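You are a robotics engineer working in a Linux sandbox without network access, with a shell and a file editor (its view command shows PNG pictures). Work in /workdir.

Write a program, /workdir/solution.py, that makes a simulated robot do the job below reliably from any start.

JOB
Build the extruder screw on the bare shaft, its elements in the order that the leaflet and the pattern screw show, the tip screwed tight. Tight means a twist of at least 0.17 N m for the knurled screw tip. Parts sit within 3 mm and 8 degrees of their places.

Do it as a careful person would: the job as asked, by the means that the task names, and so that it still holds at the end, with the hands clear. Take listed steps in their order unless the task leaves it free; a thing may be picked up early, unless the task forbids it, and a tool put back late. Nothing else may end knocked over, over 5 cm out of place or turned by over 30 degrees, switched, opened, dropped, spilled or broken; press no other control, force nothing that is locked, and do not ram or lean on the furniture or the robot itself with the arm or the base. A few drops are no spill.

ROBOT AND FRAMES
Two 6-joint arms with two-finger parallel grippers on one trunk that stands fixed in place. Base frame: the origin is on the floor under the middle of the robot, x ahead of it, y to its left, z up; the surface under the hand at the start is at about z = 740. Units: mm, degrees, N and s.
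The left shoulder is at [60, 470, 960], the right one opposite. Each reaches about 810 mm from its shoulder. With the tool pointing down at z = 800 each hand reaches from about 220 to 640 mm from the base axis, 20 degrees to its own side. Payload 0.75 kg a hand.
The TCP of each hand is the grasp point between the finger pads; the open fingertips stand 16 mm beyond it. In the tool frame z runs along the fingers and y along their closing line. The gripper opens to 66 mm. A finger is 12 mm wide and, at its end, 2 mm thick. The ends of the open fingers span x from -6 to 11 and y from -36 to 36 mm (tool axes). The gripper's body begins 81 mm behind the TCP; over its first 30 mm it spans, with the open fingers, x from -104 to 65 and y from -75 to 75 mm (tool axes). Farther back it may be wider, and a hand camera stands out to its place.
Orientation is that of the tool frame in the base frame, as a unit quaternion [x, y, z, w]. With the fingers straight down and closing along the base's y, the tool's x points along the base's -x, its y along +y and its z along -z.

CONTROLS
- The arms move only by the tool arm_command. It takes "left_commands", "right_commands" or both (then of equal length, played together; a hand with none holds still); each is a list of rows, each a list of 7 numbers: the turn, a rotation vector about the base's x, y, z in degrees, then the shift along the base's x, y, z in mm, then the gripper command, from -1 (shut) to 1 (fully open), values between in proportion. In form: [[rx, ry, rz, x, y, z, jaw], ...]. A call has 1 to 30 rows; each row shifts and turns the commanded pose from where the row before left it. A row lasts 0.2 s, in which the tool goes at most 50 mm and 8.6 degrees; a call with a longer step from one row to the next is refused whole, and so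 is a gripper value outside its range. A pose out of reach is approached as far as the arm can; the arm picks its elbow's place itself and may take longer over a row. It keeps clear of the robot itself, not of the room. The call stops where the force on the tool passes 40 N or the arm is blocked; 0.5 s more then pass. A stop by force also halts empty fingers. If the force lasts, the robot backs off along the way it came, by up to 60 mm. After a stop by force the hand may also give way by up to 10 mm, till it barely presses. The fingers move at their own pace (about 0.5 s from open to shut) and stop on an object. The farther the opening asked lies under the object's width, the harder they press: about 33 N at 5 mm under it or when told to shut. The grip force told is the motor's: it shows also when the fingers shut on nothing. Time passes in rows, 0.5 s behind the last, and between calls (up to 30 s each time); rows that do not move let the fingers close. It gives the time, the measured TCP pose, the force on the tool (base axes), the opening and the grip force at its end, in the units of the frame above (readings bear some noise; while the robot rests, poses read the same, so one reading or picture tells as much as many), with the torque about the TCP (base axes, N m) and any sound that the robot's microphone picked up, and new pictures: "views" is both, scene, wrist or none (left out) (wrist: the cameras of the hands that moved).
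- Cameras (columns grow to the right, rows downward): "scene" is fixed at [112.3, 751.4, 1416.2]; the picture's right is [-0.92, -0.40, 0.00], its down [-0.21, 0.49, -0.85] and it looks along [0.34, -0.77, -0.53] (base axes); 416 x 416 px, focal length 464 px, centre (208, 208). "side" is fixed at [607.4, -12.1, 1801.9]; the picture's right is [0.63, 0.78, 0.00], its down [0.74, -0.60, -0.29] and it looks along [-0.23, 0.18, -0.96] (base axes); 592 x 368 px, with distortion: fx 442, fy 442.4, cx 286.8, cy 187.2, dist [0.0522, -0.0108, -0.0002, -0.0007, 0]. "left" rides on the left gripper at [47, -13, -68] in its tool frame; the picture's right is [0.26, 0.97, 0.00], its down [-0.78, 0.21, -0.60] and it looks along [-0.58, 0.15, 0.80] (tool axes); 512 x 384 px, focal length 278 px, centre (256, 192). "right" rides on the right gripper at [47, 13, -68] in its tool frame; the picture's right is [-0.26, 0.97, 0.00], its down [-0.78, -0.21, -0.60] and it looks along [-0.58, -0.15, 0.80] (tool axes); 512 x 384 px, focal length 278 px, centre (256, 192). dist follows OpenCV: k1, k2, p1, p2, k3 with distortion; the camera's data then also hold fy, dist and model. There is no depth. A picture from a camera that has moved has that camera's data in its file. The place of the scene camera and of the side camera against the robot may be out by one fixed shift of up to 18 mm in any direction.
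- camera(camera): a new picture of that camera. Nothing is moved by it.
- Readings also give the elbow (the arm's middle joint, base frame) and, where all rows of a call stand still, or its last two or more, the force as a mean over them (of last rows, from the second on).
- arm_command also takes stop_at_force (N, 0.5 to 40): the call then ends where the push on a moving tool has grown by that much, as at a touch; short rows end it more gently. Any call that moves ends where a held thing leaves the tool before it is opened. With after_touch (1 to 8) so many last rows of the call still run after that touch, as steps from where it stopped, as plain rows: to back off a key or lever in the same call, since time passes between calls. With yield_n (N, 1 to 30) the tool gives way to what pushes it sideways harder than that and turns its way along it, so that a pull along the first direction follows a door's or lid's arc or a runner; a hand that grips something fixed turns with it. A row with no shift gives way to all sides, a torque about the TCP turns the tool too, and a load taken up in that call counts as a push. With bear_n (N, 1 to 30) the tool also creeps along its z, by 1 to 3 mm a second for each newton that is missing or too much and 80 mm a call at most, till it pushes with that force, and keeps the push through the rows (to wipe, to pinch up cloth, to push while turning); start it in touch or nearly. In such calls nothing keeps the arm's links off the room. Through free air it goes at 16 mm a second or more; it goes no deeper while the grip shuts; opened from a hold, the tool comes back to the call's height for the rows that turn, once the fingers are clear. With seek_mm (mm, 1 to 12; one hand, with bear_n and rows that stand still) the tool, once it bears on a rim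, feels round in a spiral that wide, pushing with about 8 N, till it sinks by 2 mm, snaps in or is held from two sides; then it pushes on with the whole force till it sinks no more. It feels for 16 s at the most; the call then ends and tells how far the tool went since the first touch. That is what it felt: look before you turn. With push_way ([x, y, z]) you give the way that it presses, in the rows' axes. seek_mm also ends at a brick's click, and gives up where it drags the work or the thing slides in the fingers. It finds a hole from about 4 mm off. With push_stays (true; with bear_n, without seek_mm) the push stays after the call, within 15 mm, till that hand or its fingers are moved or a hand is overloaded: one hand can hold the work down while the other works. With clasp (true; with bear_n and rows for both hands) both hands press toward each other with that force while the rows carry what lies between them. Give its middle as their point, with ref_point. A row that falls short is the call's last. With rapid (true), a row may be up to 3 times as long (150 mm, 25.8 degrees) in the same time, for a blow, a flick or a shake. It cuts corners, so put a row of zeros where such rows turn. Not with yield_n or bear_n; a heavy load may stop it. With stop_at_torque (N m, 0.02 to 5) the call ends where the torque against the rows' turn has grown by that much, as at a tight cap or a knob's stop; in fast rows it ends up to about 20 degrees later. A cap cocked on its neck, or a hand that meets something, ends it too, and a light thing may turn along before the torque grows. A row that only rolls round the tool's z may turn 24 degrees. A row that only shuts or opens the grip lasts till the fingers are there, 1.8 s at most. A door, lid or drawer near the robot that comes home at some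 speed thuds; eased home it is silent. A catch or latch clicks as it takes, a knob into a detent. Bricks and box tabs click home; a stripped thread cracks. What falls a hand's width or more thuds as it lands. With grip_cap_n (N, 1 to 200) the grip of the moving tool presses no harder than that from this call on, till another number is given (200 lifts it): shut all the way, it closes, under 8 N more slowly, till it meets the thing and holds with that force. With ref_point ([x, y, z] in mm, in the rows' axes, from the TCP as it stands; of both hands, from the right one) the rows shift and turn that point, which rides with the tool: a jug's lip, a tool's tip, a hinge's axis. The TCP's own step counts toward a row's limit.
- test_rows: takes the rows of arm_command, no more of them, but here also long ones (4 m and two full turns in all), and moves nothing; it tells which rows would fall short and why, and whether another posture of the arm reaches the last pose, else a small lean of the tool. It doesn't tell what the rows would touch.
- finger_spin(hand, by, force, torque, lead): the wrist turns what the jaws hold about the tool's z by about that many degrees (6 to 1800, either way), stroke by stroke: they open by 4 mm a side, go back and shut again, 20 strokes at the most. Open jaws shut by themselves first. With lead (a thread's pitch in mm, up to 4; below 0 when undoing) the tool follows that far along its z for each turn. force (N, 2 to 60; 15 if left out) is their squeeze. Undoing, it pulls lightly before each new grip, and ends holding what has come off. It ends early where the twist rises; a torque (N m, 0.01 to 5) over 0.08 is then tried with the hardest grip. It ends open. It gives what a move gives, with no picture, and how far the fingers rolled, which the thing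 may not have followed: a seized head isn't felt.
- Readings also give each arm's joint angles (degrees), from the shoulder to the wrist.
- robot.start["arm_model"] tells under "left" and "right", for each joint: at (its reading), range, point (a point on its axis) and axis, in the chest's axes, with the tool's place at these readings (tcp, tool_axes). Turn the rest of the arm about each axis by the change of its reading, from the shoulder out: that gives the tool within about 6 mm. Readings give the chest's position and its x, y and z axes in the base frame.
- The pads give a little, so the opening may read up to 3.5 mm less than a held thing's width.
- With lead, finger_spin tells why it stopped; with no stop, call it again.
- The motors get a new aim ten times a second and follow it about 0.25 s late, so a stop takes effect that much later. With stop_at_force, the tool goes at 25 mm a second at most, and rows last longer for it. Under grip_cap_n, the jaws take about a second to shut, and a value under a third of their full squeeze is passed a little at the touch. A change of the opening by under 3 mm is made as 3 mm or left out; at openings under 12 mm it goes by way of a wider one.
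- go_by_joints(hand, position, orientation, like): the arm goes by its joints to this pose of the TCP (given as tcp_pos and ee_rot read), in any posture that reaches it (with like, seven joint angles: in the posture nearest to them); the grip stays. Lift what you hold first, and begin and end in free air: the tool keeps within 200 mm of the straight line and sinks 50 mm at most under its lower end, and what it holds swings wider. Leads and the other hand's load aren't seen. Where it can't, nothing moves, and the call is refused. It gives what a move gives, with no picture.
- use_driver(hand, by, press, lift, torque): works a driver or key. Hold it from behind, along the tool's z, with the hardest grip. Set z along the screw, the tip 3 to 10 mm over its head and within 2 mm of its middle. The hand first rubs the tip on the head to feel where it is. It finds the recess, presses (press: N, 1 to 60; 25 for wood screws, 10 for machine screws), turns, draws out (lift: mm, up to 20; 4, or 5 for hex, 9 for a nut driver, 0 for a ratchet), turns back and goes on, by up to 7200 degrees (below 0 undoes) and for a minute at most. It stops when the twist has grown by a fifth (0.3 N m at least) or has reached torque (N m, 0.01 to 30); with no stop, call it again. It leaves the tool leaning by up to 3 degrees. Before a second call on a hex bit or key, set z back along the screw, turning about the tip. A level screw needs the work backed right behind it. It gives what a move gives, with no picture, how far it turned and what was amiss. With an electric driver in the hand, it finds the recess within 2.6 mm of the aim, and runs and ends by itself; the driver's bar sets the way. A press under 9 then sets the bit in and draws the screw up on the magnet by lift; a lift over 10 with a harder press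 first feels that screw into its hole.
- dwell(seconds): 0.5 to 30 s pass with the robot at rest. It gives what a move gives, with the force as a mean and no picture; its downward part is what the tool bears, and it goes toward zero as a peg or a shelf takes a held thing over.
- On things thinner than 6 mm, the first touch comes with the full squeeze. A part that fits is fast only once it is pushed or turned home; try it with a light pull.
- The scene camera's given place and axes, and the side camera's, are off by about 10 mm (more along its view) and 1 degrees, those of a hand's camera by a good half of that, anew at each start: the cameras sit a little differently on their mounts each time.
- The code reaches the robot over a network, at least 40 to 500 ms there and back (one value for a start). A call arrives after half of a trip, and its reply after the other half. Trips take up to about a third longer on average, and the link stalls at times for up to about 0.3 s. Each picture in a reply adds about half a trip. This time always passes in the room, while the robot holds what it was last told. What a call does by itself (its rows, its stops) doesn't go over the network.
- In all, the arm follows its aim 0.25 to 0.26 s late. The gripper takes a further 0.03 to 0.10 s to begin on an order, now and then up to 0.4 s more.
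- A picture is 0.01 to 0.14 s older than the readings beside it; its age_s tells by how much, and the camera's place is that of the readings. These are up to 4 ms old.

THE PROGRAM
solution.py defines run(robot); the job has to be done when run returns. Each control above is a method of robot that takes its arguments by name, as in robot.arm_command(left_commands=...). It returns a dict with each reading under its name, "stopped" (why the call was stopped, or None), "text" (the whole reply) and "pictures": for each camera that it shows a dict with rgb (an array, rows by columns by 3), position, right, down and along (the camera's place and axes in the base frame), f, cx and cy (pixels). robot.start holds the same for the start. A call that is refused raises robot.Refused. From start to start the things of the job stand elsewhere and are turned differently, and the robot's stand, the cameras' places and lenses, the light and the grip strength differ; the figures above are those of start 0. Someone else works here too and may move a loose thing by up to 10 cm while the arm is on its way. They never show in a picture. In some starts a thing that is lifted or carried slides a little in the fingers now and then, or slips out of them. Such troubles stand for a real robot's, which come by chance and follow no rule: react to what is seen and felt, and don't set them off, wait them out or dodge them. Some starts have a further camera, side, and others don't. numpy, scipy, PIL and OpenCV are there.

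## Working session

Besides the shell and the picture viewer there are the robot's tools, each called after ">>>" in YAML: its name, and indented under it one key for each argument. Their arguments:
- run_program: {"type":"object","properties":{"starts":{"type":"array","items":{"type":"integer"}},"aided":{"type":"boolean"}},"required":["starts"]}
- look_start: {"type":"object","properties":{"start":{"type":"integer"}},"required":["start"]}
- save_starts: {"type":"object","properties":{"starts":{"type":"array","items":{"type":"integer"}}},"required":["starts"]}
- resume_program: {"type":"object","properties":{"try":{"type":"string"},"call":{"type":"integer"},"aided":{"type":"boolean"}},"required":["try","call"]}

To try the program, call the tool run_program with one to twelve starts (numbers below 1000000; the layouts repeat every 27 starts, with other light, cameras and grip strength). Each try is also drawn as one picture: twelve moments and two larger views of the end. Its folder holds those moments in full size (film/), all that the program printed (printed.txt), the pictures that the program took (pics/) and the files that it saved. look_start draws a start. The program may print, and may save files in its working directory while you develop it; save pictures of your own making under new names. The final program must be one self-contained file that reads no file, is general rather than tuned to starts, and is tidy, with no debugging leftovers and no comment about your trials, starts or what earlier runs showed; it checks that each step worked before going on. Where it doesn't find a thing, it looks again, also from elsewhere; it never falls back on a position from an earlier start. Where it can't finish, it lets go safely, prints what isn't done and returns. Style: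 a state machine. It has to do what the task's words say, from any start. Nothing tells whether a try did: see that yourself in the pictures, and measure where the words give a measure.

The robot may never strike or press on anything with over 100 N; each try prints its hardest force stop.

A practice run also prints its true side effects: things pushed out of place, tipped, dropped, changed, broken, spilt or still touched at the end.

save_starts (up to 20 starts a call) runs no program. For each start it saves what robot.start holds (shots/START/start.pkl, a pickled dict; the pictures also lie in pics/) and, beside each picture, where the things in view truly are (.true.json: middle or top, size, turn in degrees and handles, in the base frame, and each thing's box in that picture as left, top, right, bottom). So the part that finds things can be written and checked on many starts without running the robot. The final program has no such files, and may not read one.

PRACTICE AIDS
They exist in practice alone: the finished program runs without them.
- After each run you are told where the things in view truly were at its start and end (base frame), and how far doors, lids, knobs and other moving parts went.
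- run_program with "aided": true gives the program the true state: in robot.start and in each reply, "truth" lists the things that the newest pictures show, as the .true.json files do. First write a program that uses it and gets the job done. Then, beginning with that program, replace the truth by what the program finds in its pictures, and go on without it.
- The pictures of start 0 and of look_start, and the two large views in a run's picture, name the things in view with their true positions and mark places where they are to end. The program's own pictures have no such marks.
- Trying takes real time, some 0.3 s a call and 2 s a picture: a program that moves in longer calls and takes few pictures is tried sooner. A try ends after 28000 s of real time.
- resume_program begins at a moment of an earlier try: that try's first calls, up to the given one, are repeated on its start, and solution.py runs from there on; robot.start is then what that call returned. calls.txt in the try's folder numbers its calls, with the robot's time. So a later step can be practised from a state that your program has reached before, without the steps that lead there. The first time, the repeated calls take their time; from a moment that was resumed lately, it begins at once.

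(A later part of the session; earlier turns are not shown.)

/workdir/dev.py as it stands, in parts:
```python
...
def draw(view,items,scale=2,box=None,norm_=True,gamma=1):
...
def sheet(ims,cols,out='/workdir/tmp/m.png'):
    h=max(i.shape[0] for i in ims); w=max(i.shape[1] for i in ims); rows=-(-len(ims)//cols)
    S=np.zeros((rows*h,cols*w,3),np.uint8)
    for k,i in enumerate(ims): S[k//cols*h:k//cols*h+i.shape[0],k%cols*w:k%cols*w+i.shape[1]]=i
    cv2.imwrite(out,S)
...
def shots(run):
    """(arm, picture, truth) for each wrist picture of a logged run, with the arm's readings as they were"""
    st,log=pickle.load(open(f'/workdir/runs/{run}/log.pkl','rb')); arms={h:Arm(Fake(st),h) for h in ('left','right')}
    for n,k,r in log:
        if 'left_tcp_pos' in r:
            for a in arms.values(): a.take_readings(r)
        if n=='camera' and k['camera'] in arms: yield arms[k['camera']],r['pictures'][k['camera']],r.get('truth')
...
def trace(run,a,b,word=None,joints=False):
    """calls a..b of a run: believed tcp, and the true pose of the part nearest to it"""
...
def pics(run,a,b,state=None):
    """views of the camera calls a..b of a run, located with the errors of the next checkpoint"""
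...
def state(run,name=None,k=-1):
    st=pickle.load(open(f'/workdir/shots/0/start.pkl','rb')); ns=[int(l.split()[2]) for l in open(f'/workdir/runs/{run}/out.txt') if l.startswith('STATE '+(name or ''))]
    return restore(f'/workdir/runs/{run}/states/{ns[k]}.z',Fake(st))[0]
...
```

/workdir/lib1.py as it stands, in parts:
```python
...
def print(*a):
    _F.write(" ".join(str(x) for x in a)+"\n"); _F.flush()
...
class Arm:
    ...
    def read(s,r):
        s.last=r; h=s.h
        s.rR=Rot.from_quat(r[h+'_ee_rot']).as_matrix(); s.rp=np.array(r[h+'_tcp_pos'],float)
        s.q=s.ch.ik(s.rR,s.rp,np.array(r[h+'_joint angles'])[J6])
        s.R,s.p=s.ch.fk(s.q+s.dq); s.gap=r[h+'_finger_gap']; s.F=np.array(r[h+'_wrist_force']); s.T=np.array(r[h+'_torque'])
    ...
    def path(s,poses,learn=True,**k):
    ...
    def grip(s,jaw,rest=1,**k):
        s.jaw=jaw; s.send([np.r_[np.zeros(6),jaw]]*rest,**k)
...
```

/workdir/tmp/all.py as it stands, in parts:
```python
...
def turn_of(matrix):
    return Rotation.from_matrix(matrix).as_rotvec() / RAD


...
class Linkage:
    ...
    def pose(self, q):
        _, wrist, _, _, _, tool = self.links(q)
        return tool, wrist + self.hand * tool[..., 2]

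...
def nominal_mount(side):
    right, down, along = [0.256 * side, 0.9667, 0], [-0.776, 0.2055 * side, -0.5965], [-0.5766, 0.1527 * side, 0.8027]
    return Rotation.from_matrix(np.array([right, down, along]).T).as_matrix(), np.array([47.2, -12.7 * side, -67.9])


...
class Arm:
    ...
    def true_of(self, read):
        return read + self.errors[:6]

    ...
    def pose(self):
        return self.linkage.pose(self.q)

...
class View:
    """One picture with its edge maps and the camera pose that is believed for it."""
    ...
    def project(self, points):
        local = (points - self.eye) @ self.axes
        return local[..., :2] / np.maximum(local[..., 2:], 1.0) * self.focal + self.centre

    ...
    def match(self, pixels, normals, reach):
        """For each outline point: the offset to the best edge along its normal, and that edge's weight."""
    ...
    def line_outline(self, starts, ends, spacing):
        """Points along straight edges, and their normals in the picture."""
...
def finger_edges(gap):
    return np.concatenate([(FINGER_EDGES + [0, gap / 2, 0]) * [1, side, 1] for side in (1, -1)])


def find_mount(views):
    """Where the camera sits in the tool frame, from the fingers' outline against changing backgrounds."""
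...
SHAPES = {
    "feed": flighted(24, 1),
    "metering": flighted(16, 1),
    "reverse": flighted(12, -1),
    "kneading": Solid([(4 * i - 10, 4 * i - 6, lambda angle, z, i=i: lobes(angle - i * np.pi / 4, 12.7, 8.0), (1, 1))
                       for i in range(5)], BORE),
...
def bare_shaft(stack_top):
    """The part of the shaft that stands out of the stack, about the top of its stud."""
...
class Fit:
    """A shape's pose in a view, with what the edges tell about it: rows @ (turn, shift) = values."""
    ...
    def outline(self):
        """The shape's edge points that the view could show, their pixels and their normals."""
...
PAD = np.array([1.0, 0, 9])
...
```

```bash
cd /workdir; cat > tmp/k.py <<'E'
import glob,re
for d in sorted(glob.glob('/workdir/runs/03[7-9]_*')+glob.glob('/workdir/runs/04[12]_*')):
    try: L=open(d+'/out.txt').read().split('\n')
    except: continue
    tot=0; s=''
    for l in L:
        if l.startswith('stroke ['): tot+=10*(len(l[8:l.index(']')].split())-1)
        if l.startswith('sight tip') and 'None' not in l and l.count('[')>3:
            m=re.match(r'sight tip (\S+) (\S+) \[.*?\] \[.*?\] (\S+) ',l)
            if m: s+=f' {tot}:{m[3]}({m[2]})'
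    if s: print(d[14:],s)
E
./py tmp/k.py
```

```text
037_start15  0:6.41(0.53) 0:6.8(0.52) 2380:0.29(0.32)
037_start2  0:6.95(0.54) 0:6.73(0.55) 2320:0.67(0.29)
037_start4  0:6.7(0.54) 0:6.66(0.55) 2380:0.55(0.32)
038_start11  0:6.57(0.48) 0:6.81(0.59) 2370:0.48(0.3)
038_start12  0:6.67(0.44) 0:6.95(0.52) 2350:0.05(0.3)
038_start13  0:7.3(0.46) 0:6.89(0.46) 2310:0.48(0.3)
038_start16  0:6.71(0.48) 0:6.91(0.48) 2350:0.44(0.29)
038_start17  0:6.7(0.43) 0:6.17(0.42) 2380:-0.11(0.21)
038_start3  0:7.17(0.54) 0:6.68(0.51) 2390:0.14(0.31)
038_start5  0:6.65(0.4) 0:6.35(0.43) 2400:-0.38(0.3)
038_start6  0:6.56(0.45) 0:7.12(0.51) 2330:0.66(0.28)
038_start9  0:6.93(0.44) 0:7.04(0.48) 2430:0.51(0.29)
039_start18  0:6.74(0.5) 0:6.59(0.52) 2340:0.18(0.27)
039_start19  0:6.91(0.41) 0:6.94(0.48) 2180:0.85(0.28)
039_start20  0:6.74(0.46) 0:6.64(0.42) 2360:0.81(0.26) 2360:0.69(0.26) 2400:0.47(0.27) 2400:0.78(0.26) 2400:0.64(0.25) 2400:0.18(0.27) 2580:0.38(0.27)
039_start21  0:6.53(0.45) 0:7.18(0.51) 2370:0.77(0.33)
039_start22  0:6.55(0.46) 0:6.79(0.52) 2340:0.54(0.27)
039_start24  0:6.62(0.51) 0:6.78(0.56) 2340:0.77(0.31)
039_start25  0:6.59(0.49) 0:6.87(0.52) 2350:0.43(0.32)
039_start26  0:6.47(0.48) 0:7.23(0.47) 2320:0.62(0.3)
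039_start8  0:6.47(0.49) 0:6.78(0.5) 2350:0.7(0.28)
041_start47  0:6.74(0.45) 0:6.73(0.48) 2400:0.36(0.27)
041_start55  0:6.81(0.47) 0:7.04(0.52) 2360:0.5(0.3)
041_start56  0:6.61(0.52) 0:7.01(0.52) 2320:0.59(0.3)
041_start68  0:6.6(0.55) 0:6.6(0.56) 2360:0.48(0.32)
041_start69  0:6.54(0.5) 0:6.91(0.47) 2350:0.58(0.29)
041_start77  0:6.82(0.39) 0:7.06(0.37) 2370:0.88(0.27)
041_start81  0:6.91(0.53) 0:6.87(0.51) 2330:0.5(0.29)
042_start57  0:6.81(0.54) 0:6.82(0.55) 2400:0.41(0.32)
042_start58  0:6.94(0.48) 0:6.72(0.46) 2320:-0.12(0.27)
042_start59  0:6.67(0.44) 0:6.99(0.46) 2330:0.82(0.36)
042_start61  0:6.71(0.53) 0:6.99(0.46) 2380:1.25(0.23)
042_start62  0:6.57(0.51) 0:6.62(0.5) 2350:0.77(0.32)
042_start65  0:6.77(0.47) 0:6.59(0.51) 2320:1.5(0.27) 2320:0.69(0.31) 2320:0.11(0.28) 2350:0.02(0.29)
042_start66  0:6.7(0.41) 0:7.35(0.38) 2370:0.32(0.25)
042_start67  0:6.86(0.39) 0:6.9(0.41) 2330:1.06(0.3) 2330:1.03(0.31) 2330:1.15(0.31) 2440:0.83(0.29)
```

```bash
cd /workdir; awk '/move .* tip/{p=1} /STATE tighten/{p=0} p' runs/042_start59/out.txt | cut -c1-160 | head -36;  for d in runs/042_*; do echo $(basename $d) $(awk '/move .* tip/{p=1} /STATE tighten/{p=0} p' $d/out.txt | grep -E "^(spiral|lower|TROUBLE)" | sed -E 's/^lower \[[^]]*\] \[ *[^ ]+ +[^ ]+ +([^] ]+) *\].*/L\1/; s/^spiral [0-9]+ \[ *[^ ]+ +[^ ]+ +([^] ]+) *\].*/s\1/; s/TROUBLE.*/T/' | tr '\n' ' '); done
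```

```text
move right tip [437.82 -89.36 752.3 ] [-0.57 -0.   -0.82] False 4.3 None
STATE pick 580 126
sight tip 0.43 1.0 [-2.65 -3.7   0.15] [-0.11  0.07 -0.79]
sight tip 0.49 1.0 [-1.44 -1.24  0.8 ] [-0.27  0.11 -0.59]
at grasp [-1.08 -0.85 -0.74] [-0.48 -0.49  0.17] [0.8, 0.6, 2.5]
lifted 22.3
STATE thread 597 126
grip tip 0.32 0.42 0.62 [ 1.42 -1.12  0.35] [ 0.06  0.41 -0.05]
grip tip 0.39 0.49 0.62 [-0.37 -1.28 -0.01] [-0.07  0.54  0.05]
shaft [430.53  99.57 750.  ] [-0.27 -1.24 -1.45]
hover [ 1.09 -1.14  5.92]
lower [430.26  98.33 967.75] [0.83 0.49 8.4 ] [-0.5, -2.2, 7.7]
spiral 0 [0.47 0.32 1.85] [11.4, 12.2, 3.5]
spiral 180 [-0.98 -0.38  0.28] [-13.6, -13.8, 3.6]
spiral 360 [-1.45 -0.93 -0.92] [9.0, 9.7, 0.5]
lower [428.81  97.4  970.63] [-0.72  0.    2.46] [10.2, 12.0, -1.5]
lower [428.09  97.41 981.09] [-1.65 -0.62 -2.32] [1.9, 2.5, -7.0]
TROUBLE the tip's thread doesn't take
STATE recover 617 127
STATE thread 619 127
grip tip 0.28 0.4 0.61 [-0.62 -1.01  0.05] [ 0.03  6.06 -0.19]
grip tip 0.37 0.37 0.64 [ 0.52 -0.85 -0.01] [-0.04 -0.1  -0.  ]
shaft [430.61  99.52 750.  ] [ 0.08 -0.81 -1.5 ]
hover [-0.12 -0.63  3.3 ]
lower [430.69  98.71 967.7 ] [1.07 1.7  8.59] [4.7, 3.4, 8.9]
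spiral 0 [-0.44  0.68  1.97] [11.4, 11.5, 0.6]
spiral 180 [0.65 1.41 1.67] [-9.3, -9.9, 3.9]
spiral 360 [-0.42  0.73  2.  ] [10.1, 11.9, -0.5]
spiral 540 [0.05 1.3  1.63] [-8.9, -9.3, 4.4]
spiral 720 [-1.3   0.17  1.79] [11.7, 11.2, 0.2]
spiral 900 [-1.56  1.96 -0.51] [-12.6, -13.9, 4.2]
lower [429.14 100.67 970.99] [-0.1   0.66  3.62] [9.9, 9.7, -3.9]
lower [429.04 101.33 982.61] [ 0.26 -0.63 -0.71] [2.0, 2.4, -6.4]
TROUBLE the tip's thread doesn't take
STATE recover 639 128
STATE set_down 641 128
042_start57 L3.26 L2.69 L-7.84
042_start58 L2.81 L3.13 L-7.71
042_start59 L8.4 s1.85 s0.28 s-0.92 L2.46 L-2.32 T L8.59 s1.97 s1.67 s2. s1.63 s1.79 s-0.51 L3.62 L-0.71 T L3.37 L2.91 L-6.74
042_start60
042_start61 L2.45 L3.45 L-7.93
042_start62 L3.09 L3.14 L-7.98
042_start63
042_start65 L2.94 L3.04 L-7.72
042_start66 L2.4 L2.73 L-7.8
042_start67 L6.55 s-0.47 s-2.92 L3.02 L-7.65
042_start70
042_start71
```

```bash
cd /workdir; cat > tmp/k.py <<'E'
from dev import *
trace('042_start59',604,618); trace('042_start59',625,638)
job,V=pics('042_start59',598,608,state=617); j0=state('042_start59','thread',11); ims=[]
print(job.grip.place,job.bench.busy.errors,job.bench.busy.mount[1])
for v in V:
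    arm=v.arm; tool,tcp=arm.linkage.pose(arm.true_of(v.read))
    f=Fit(v,SHAPES['tip'],tool@job.grip.axes,tcp+tool@job.grip.place)
    g=Fit(v,bare_shaft(966),job.bench.shaft.axes,job.bench.stud)
    e=finger_edges(v.gap)@tool.T+tcp; pts=v.line_outline(e[:,0],e[:,1],1.5)[0]
    c=v.project(f.place)
    ims.append(draw(v,[(f.outline()[1],0),(g.outline()[1],1),(v.project(pts),3)],3,(c[0]-110,c[1]-170,c[0]+110,c[1]+70)))
sheet(ims,2)
E
./py tmp/k.py | cut -c1-170
```

```text
605 1 r [ 417.39   93.73 1016.7 ] az -269.8 lean 55.5 roll -0.8 22.3 [-2.7 -2.6  2.1] ('knur', [429.0, 105.0, 1013.0], -86.0, 2) 
606 1 r [ 417.8    93.38 1013.42] az -269.9 lean 55.1 roll -0.6 22.3 [-7.5 -7.1 -1.3] ('knur', [429.0, 104.0, 1010.0], -86.0, 2) 
607 camera
608 5 r [430.08  91.35 995.83] az -269.9 lean 56.5 roll -0.1 22.3 [-1.9 -1.4  3.3] ('knur', [441.0, 102.0, 992.0], -86.0, 1) 
609 1 r [430.11  90.11 995.73] az -269.8 lean 56.2 roll -0.3 22.3 [ 7.9  8.3 -4. ] ('knur', [441.0, 101.0, 992.0], -86.0, 1) 
610 1 r [431.33  91.21 994.31] az -269.6 lean 56.1 roll -0.7 22.3 [-10.2 -10.1  -1.1] ('knur', [442.0, 102.0, 991.0], -86.0, 2) 
611 1 r [431.    90.79 998.55] az -269.6 lean 56.1 roll -1.2 22.3 [14.1 13.  -0.3] ('knur', [442.0, 102.0, 995.0], -86.0, 2) 
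612 5 r [430.96  91.99 994.07] az 90.0 lean 57.5 roll -0.4 22.3 [-0.5 -2.2  7.7] ('knur', [442.0, 103.0, 991.0], -86.0, 2) 
613 6 r [430.5   91.88 994.35] az 89.8 lean 57.3 roll -0.7 22.3 [11.4 12.2  3.5] ('knur', [442.0, 103.0, 991.0], -86.0, 2) 
614 6 r [429.35  91.34 992.84] az 89.9 lean 56.8 roll 0.3 22.3 [-13.6 -13.8   3.6] ('knur', [440.0, 102.0, 989.0], -86.0, 3) 
615 6 r [428.77  90.72 991.61] az -269.8 lean 57.0 roll -0.2 22.7 [9.  9.7 0.5] ('knur', [440.0, 101.0, 988.0], -87.0, 7) 
616 8 r [426.73  90.9  991.08] az 78.0 lean 56.9 roll 0.1 22.3 [10.2 12.  -1.5] ('knur', [440.0, 101.0, 987.0], -99.0, 7) 
617 4 r [425.15  90.44 996.82] az 78.3 lean 56.4 roll 0.1 22.3 [ 1.9  2.5 -7. ] ('knur', [438.0, 101.0, 993.0], -98.0, 5) 
618 4 r [ 424.37   88.97 1005.97] az 78.1 lean 56.2 roll 0.0 22.3 [ 1.9  2.8 -6.2] ('knur', [438.0, 99.0, 1002.0], -99.0, 5) 
626 camera
627 8 r [429.23  91.28 997.62] az -269.7 lean 62.5 roll -0.1 22.3 [0.6 0.4 2.9] ('knur', [440.0, 102.0, 995.0], -86.0, 3) 
628 1 r [429.71  90.86 993.25] az -269.6 lean 62.1 roll -0.2 22.3 [-9.8 -9.5 -1.3] ('knur', [441.0, 102.0, 991.0], -86.0, 3) 
629 1 r [429.94  90.95 993.42] az -269.5 lean 62.0 roll -0.5 22.3 [-7.8 -8.3 -0.3] ('knur', [441.0, 102.0, 991.0], -86.0, 3) 
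630 1 r [430.44  91.46 994.3 ] az -269.5 lean 62.1 roll -0.6 22.3 [-8.9 -8.9  0. ] ('knur', [441.0, 103.0, 992.0], -86.0, 3) 
631 4 r [431.79  93.3  992.58] az 89.6 lean 63.7 roll 0.2 22.3 [4.7 3.4 8.9] ('knur', [443.0, 105.0, 990.0], -87.0, 3) 
632 6 r [430.05  92.45 992.84] az 89.7 lean 63.1 roll -0.6 22.3 [11.4 11.5  0.6] ('knur', [441.0, 103.0, 991.0], -87.0, 4) 
633 6 r [431.24  93.14 992.52] az 89.8 lean 63.3 roll -0.3 22.3 [-9.3 -9.9  3.9] ('knur', [442.0, 105.0, 991.0], -87.0, 3) 
634 6 r [430.03  92.47 992.86] az 89.9 lean 63.2 roll -0.8 22.3 [10.1 11.9 -0.5] ('knur', [441.0, 104.0, 991.0], -87.0, 4) 
635 6 r [430.76  93.06 992.5 ] az -269.9 lean 63.2 roll 0.0 22.3 [-8.9 -9.3  4.4] ('knur', [442.0, 104.0, 990.0], -87.0, 4) 
636 6 r [429.24  91.94 992.66] az 89.8 lean 63.1 roll -0.4 22.3 [11.7 11.2  0.2] ('knur', [440.0, 103.0, 990.0], -87.0, 4) 
637 6 r [429.32  93.89 990.42] az -269.5 lean 62.6 roll 0.4 22.3 [-12.6 -13.9   4.2] ('knur', [440.0, 105.0, 988.0], -88.0, 16) 
638 8 r [427.54  94.56 991.01] az 78.1 lean 62.9 roll -0.2 22.3 [ 9.9  9.7 -3.9] ('knur', [441.0, 106.0, 988.0], -101.0, 18) 
[-0.67 -0.    7.42] [ 0.51  0.1  -0.11 -1.28  2.09  2.29 -2.21 -0.53 -3.35  0.66 -0.2  -0.04 -0.4   1.17  0.77] [ 51.91   9.61 -77.79]
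```

View /workdir/tmp/m.png

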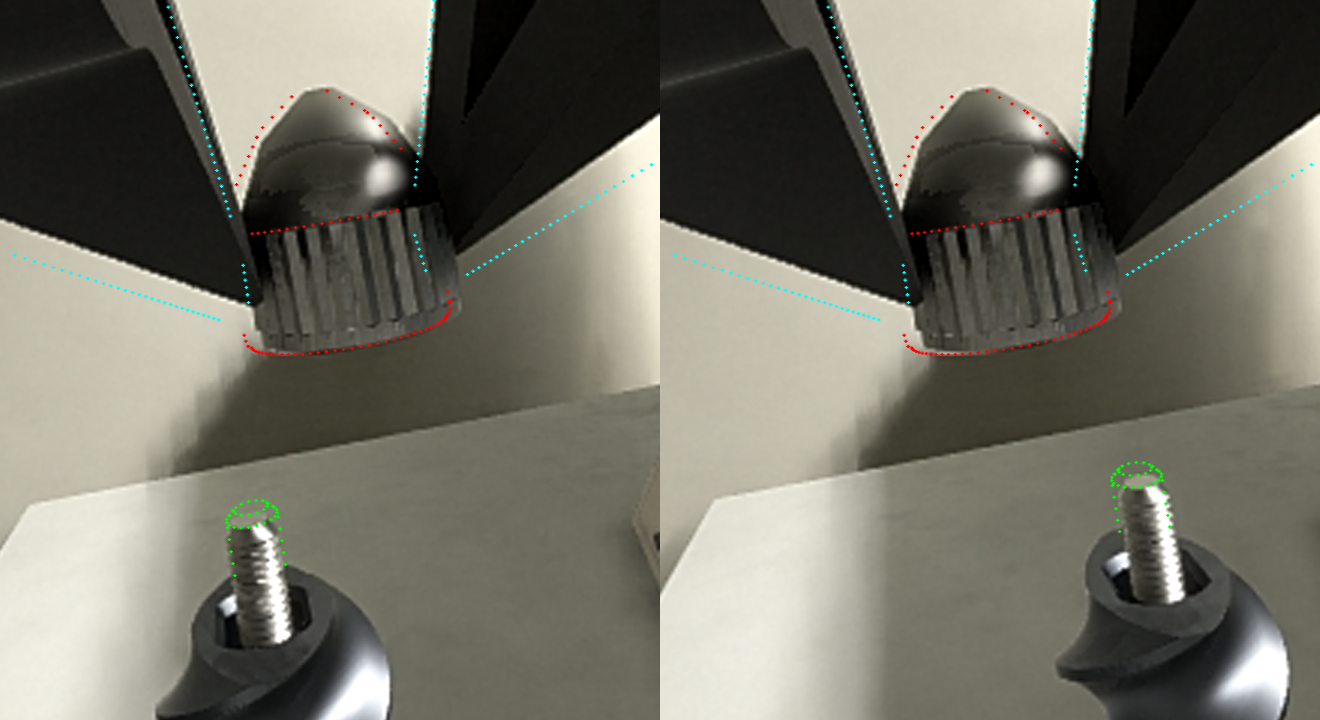

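```bash
cd /workdir; cat > tmp/k.py <<'E'
from dev import *
import re,os
for d in sorted(glob.glob('/workdir/runs/039_*')+glob.glob('/workdir/runs/04[12]_*')):
    if not os.path.exists(d+'/log.pkl'): continue
    run=d.split('/')[-1]; job=state(run); arm=None; Y={'left':[],'right':[]}
    for l in open(d+'/out.txt'):
        if l.startswith('move'): arm=l.split()[1]
        if l.startswith('grip'): Y[arm].append(float(l[l.index('[')+1:l.index(']')].split()[1]))
    s=run[:3]+run[9:]
    for a in job.bench.arms:
        ax,eye=a.mount; ax2,eye2=a.lens
        app=eye+ax@(ax2.T@(PAD-eye2))-PAD
        s+=f' | {a.errors[9:]} pad{app} y {np.median(Y[a.name] or [9]):.2f}'
    print(s)
E
./py tmp/k.py | sed 's/  */ /g'
```

```text
03918 | [ 0.13 0.14 -0. -0.21 0.06 0.06] pad[ 0.03 0.11 -0.2 ] y -0.16 | [-0.18 0.13 0.01 0.22 -0.35 0.14] pad[-0.4 0.11 -0.27] y -0.03
03919 | [ 0.11 0.17 -0.01 -0.16 0.36 -0.05] pad[-0.08 -0.21 -0.1 ] y 0.21 | [-0.04 0.07 -0. 0.01 0.05 -0.06] pad[-0.12 -0.12 -0.02] y -0.07
03920 | [ 0.12 -0.01 -0.01 0.38 0.1 -0.3 ] pad[-0.37 0.05 0.27] y 0.09 | [-0.17 0.15 0.01 0.17 -0.24 0.05] pad[-0.35 0.06 -0.22] y -0.09
03921 | [ 0.24 0.19 -0.01 -0.31 0.36 -0.19] pad[ 0.05 -0.04 -0.03] y -0.09 | [ 0.03 0.14 -0.02 -0.09 0.52 -0.31] pad[-0.11 -0.49 0.19] y -0.03
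03922 | [ 0.07 0.11 -0. 0.36 -0.04 0.02] pad[-0.51 0.13 -0.11] y -0.07 | [-0.07 0.2 0. 0.05 -0.06 -0.25] pad[-0.32 -0.03 0.07] y -0.10
03924 | [ 0.06 0.21 -0. -0.37 0.14 0.43] pad[ 0.06 -0.06 -0.62] y -0.08 | [-0.02 0.1 -0.01 0.14 0.19 -0.23] pad[-0.27 -0.21 0.14] y -0.03
03925 | [ 0.12 0.17 -0. 0.27 -0.05 -0.07] pad[-0.5 0.21 -0.09] y -0.01 | [-0.31 0.13 0.02 0.02 -0.57 -0.06] pad[-0.22 0.13 -0.14] y -0.11
03926 | [ 0.17 0.23 -0. -0.3 0.18 0.02] pad[-0.02 0.05 -0.22] y -0.15 | [-0.22 0.18 0. 0.01 -0.21 -0.13] pad[-0.22 -0.04 -0.02] y 0.07
0398 | [ 0.28 0.13 -0.02 -0.24 0.54 0.14] pad[ 0.05 -0.18 -0.3 ] y 0.05 | [-0.14 0.04 0.01 0.42 -0.15 -0.04] pad[-0.48 -0.03 -0.02] y -0.01
04147 | [ 0.08 0.14 -0.01 -0.03 0.13 -0.22] pad[-0.15 -0.03 0.09] y 0.08 | [-0.12 0.14 0.01 0.28 -0.19 -0.09] pad[-0.47 0.04 -0.05] y -0.35
04155 | [ 0.07 0.2 -0. -0.39 0.17 0.35] pad[ 0.1 -0.07 -0.52] y -0.10 | [-0.14 0.13 0. 0.13 -0.04 -0.01] pad[-0.29 -0.12 -0.12] y 0.11
04156 | [ 0.21 0.2 -0. -0.23 0.22 0.11] pad[-0.05 0.09 -0.32] y -0.14 | [-0.01 0.14 -0. -0.11 0.02 0.22] pad[-0.07 -0.03 -0.32] y 0.02
04158 | [ 0.06 0.07 -0. 0.17 0.05 -0.27] pad[-0.27 0.03 0.19] y 0.01 | [-0.14 0.04 0.01 0.06 -0.14 -0.19] pad[-0.12 -0.06 0.12] y 0.08
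04161 | [ 0.16 0.15 -0. -0.04 0.14 0.02] pad[-0.18 0.08 -0.19] y -0.18 | [ 0.04 0.18 -0.01 -0.05 0.17 0.2 ] pad[-0.19 -0.12 -0.32] y -0.04
04168 | [ 0.18 0.12 -0.01 -0.15 0.22 0.07] pad[-0.01 0.01 -0.21] y -0.15 | [-0.26 0.16 0.01 -0.23 -0.41 0.05] pad[ 0.03 0.1 -0.23] y -0.12
04169 | [ 0.06 0.14 0. 0.04 -0.19 -0.12] pad[-0.22 0.28 -0.02] y -0.22 | [-0.13 0.12 0.01 0.11 -0.15 0.08] pad[-0.25 -0.01 -0.2 ] y -0.07
04177 | [ 0.15 0.12 -0.01 0.13 0.31 0. ] pad[-0.3 -0.12 -0.13] y -0.04 | [-0.04 0.04 -0.01 0.46 0.34 -0.12] pad[-0.52 -0.41 0.07] y 9.00
04181 | [ 0.17 0.12 -0.01 -0.28 0.3 0.05] pad[ 0.12 -0.08 -0.19] y -0.08 | [-0.09 0.2 -0. -0.01 0.19 -0.13] pad[-0.26 -0.31 -0.03] y 0.18
04257 | [ 0.18 0.21 -0.01 -0.29 0.29 -0.07] pad[ 0.01 -0.06 -0.13] y -0.13 | [-0.08 0.22 0.01 -0.31 -0.35 -0.26] pad[0. 0.24 0.05] y -0.15
04258 | [ 0.07 0.08 0. 0.14 -0.14 -0.15] pad[-0.24 0.22 0.07] y -0.16 | [-0.13 0.04 0.01 0.13 -0.15 -0.15] pad[-0.19 -0.04 0.08] y 0.12
04259 | [ 0.07 0.07 0. 0.09 -0.06 0.06] pad[-0.2 0.16 -0.13] y -0.28 | [ 0.65 -0.18 -0.05 -0.67 1.17 1.29] pad[ 0.94 -0.23 -1.02] y -0.91
04261 | [ 0.16 0.13 -0.01 -0.05 0.18 0.03] pad[-0.13 0.03 -0.18] y -0.12 | [ 0.03 0.18 -0. -0.01 0.14 0.1 ] pad[-0.23 -0.11 -0.23] y -0.03
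04262 | [ 0.13 0.14 -0.02 0.23 0.47 0.12] pad[-0.41 -0.32 -0.25] y 0.05 | [-0.04 0.07 0. -0.05 -0.1 0.01] pad[-0.04 0.05 -0.08] y -0.07
04265 | [ 0.13 0.17 -0. -0.13 0.1 -0.02] pad[-0.14 0.11 -0.16] y -0.21 | [-0.1 0.2 -0. -0.25 0.06 -0.08] pad[-0. -0.19 -0.1 ] y -0.01
04266 | [ 0.07 0.22 0. -0.29 -0.09 0.04] pad[ 0.03 0.18 -0.2 ] y -0.32 | [-0.12 0.21 0. -0.25 -0.13 -0.02] pad[-0.04 -0.04 -0.16] y -0.06
04267 | [ 0.14 0.05 -0. 0.45 0.05 -0.52] pad[-0.53 0.14 0.43] y -0.06 | [-0.11 0.08 0. 0.36 0.06 -0.33] pad[-0.46 -0.2 0.24] y 0.01
```

```bash
cd /workdir; cat > tmp/k.py <<'E'
from dev import *
job,V=pics('042_start59',1,64,state=None); ims=[]
for h in ('right',):
    W=[v for v in V if v.arm.name==h]; a=W[0].arm; print(len(W),a.mount[1])
    for n in (len(W),):
        m=find_mount(W[:n]); print(m[1],turn_of(m[0]@nominal_mount(a.side)[0].T))
        view=View(dict(W[0].picture,rgb=np.percentile([v.rgb for v in W[:n]],85,axis=0).astype(np.uint8))); view.axes,view.eye=m
        e=finger_edges(W[0].gap); ims.append(draw(view,[(view.project(view.line_outline(e[:,0],e[:,1],2)[0]),0)],2))
    ims.append(np.hstack([np.vstack([cv2.resize(W[i%len(W)].rgb[::-1,::-1,::-1],(341,256)) for i in range(3*j,3*j+3)]) for j in range(3)]))
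sheet(ims,2)
E
./py tmp/k.py
```

```text
9 [ 51.91   9.61 -77.79]
[ 51.91   9.61 -77.79] [-1.39  1.06 -3.75]
```

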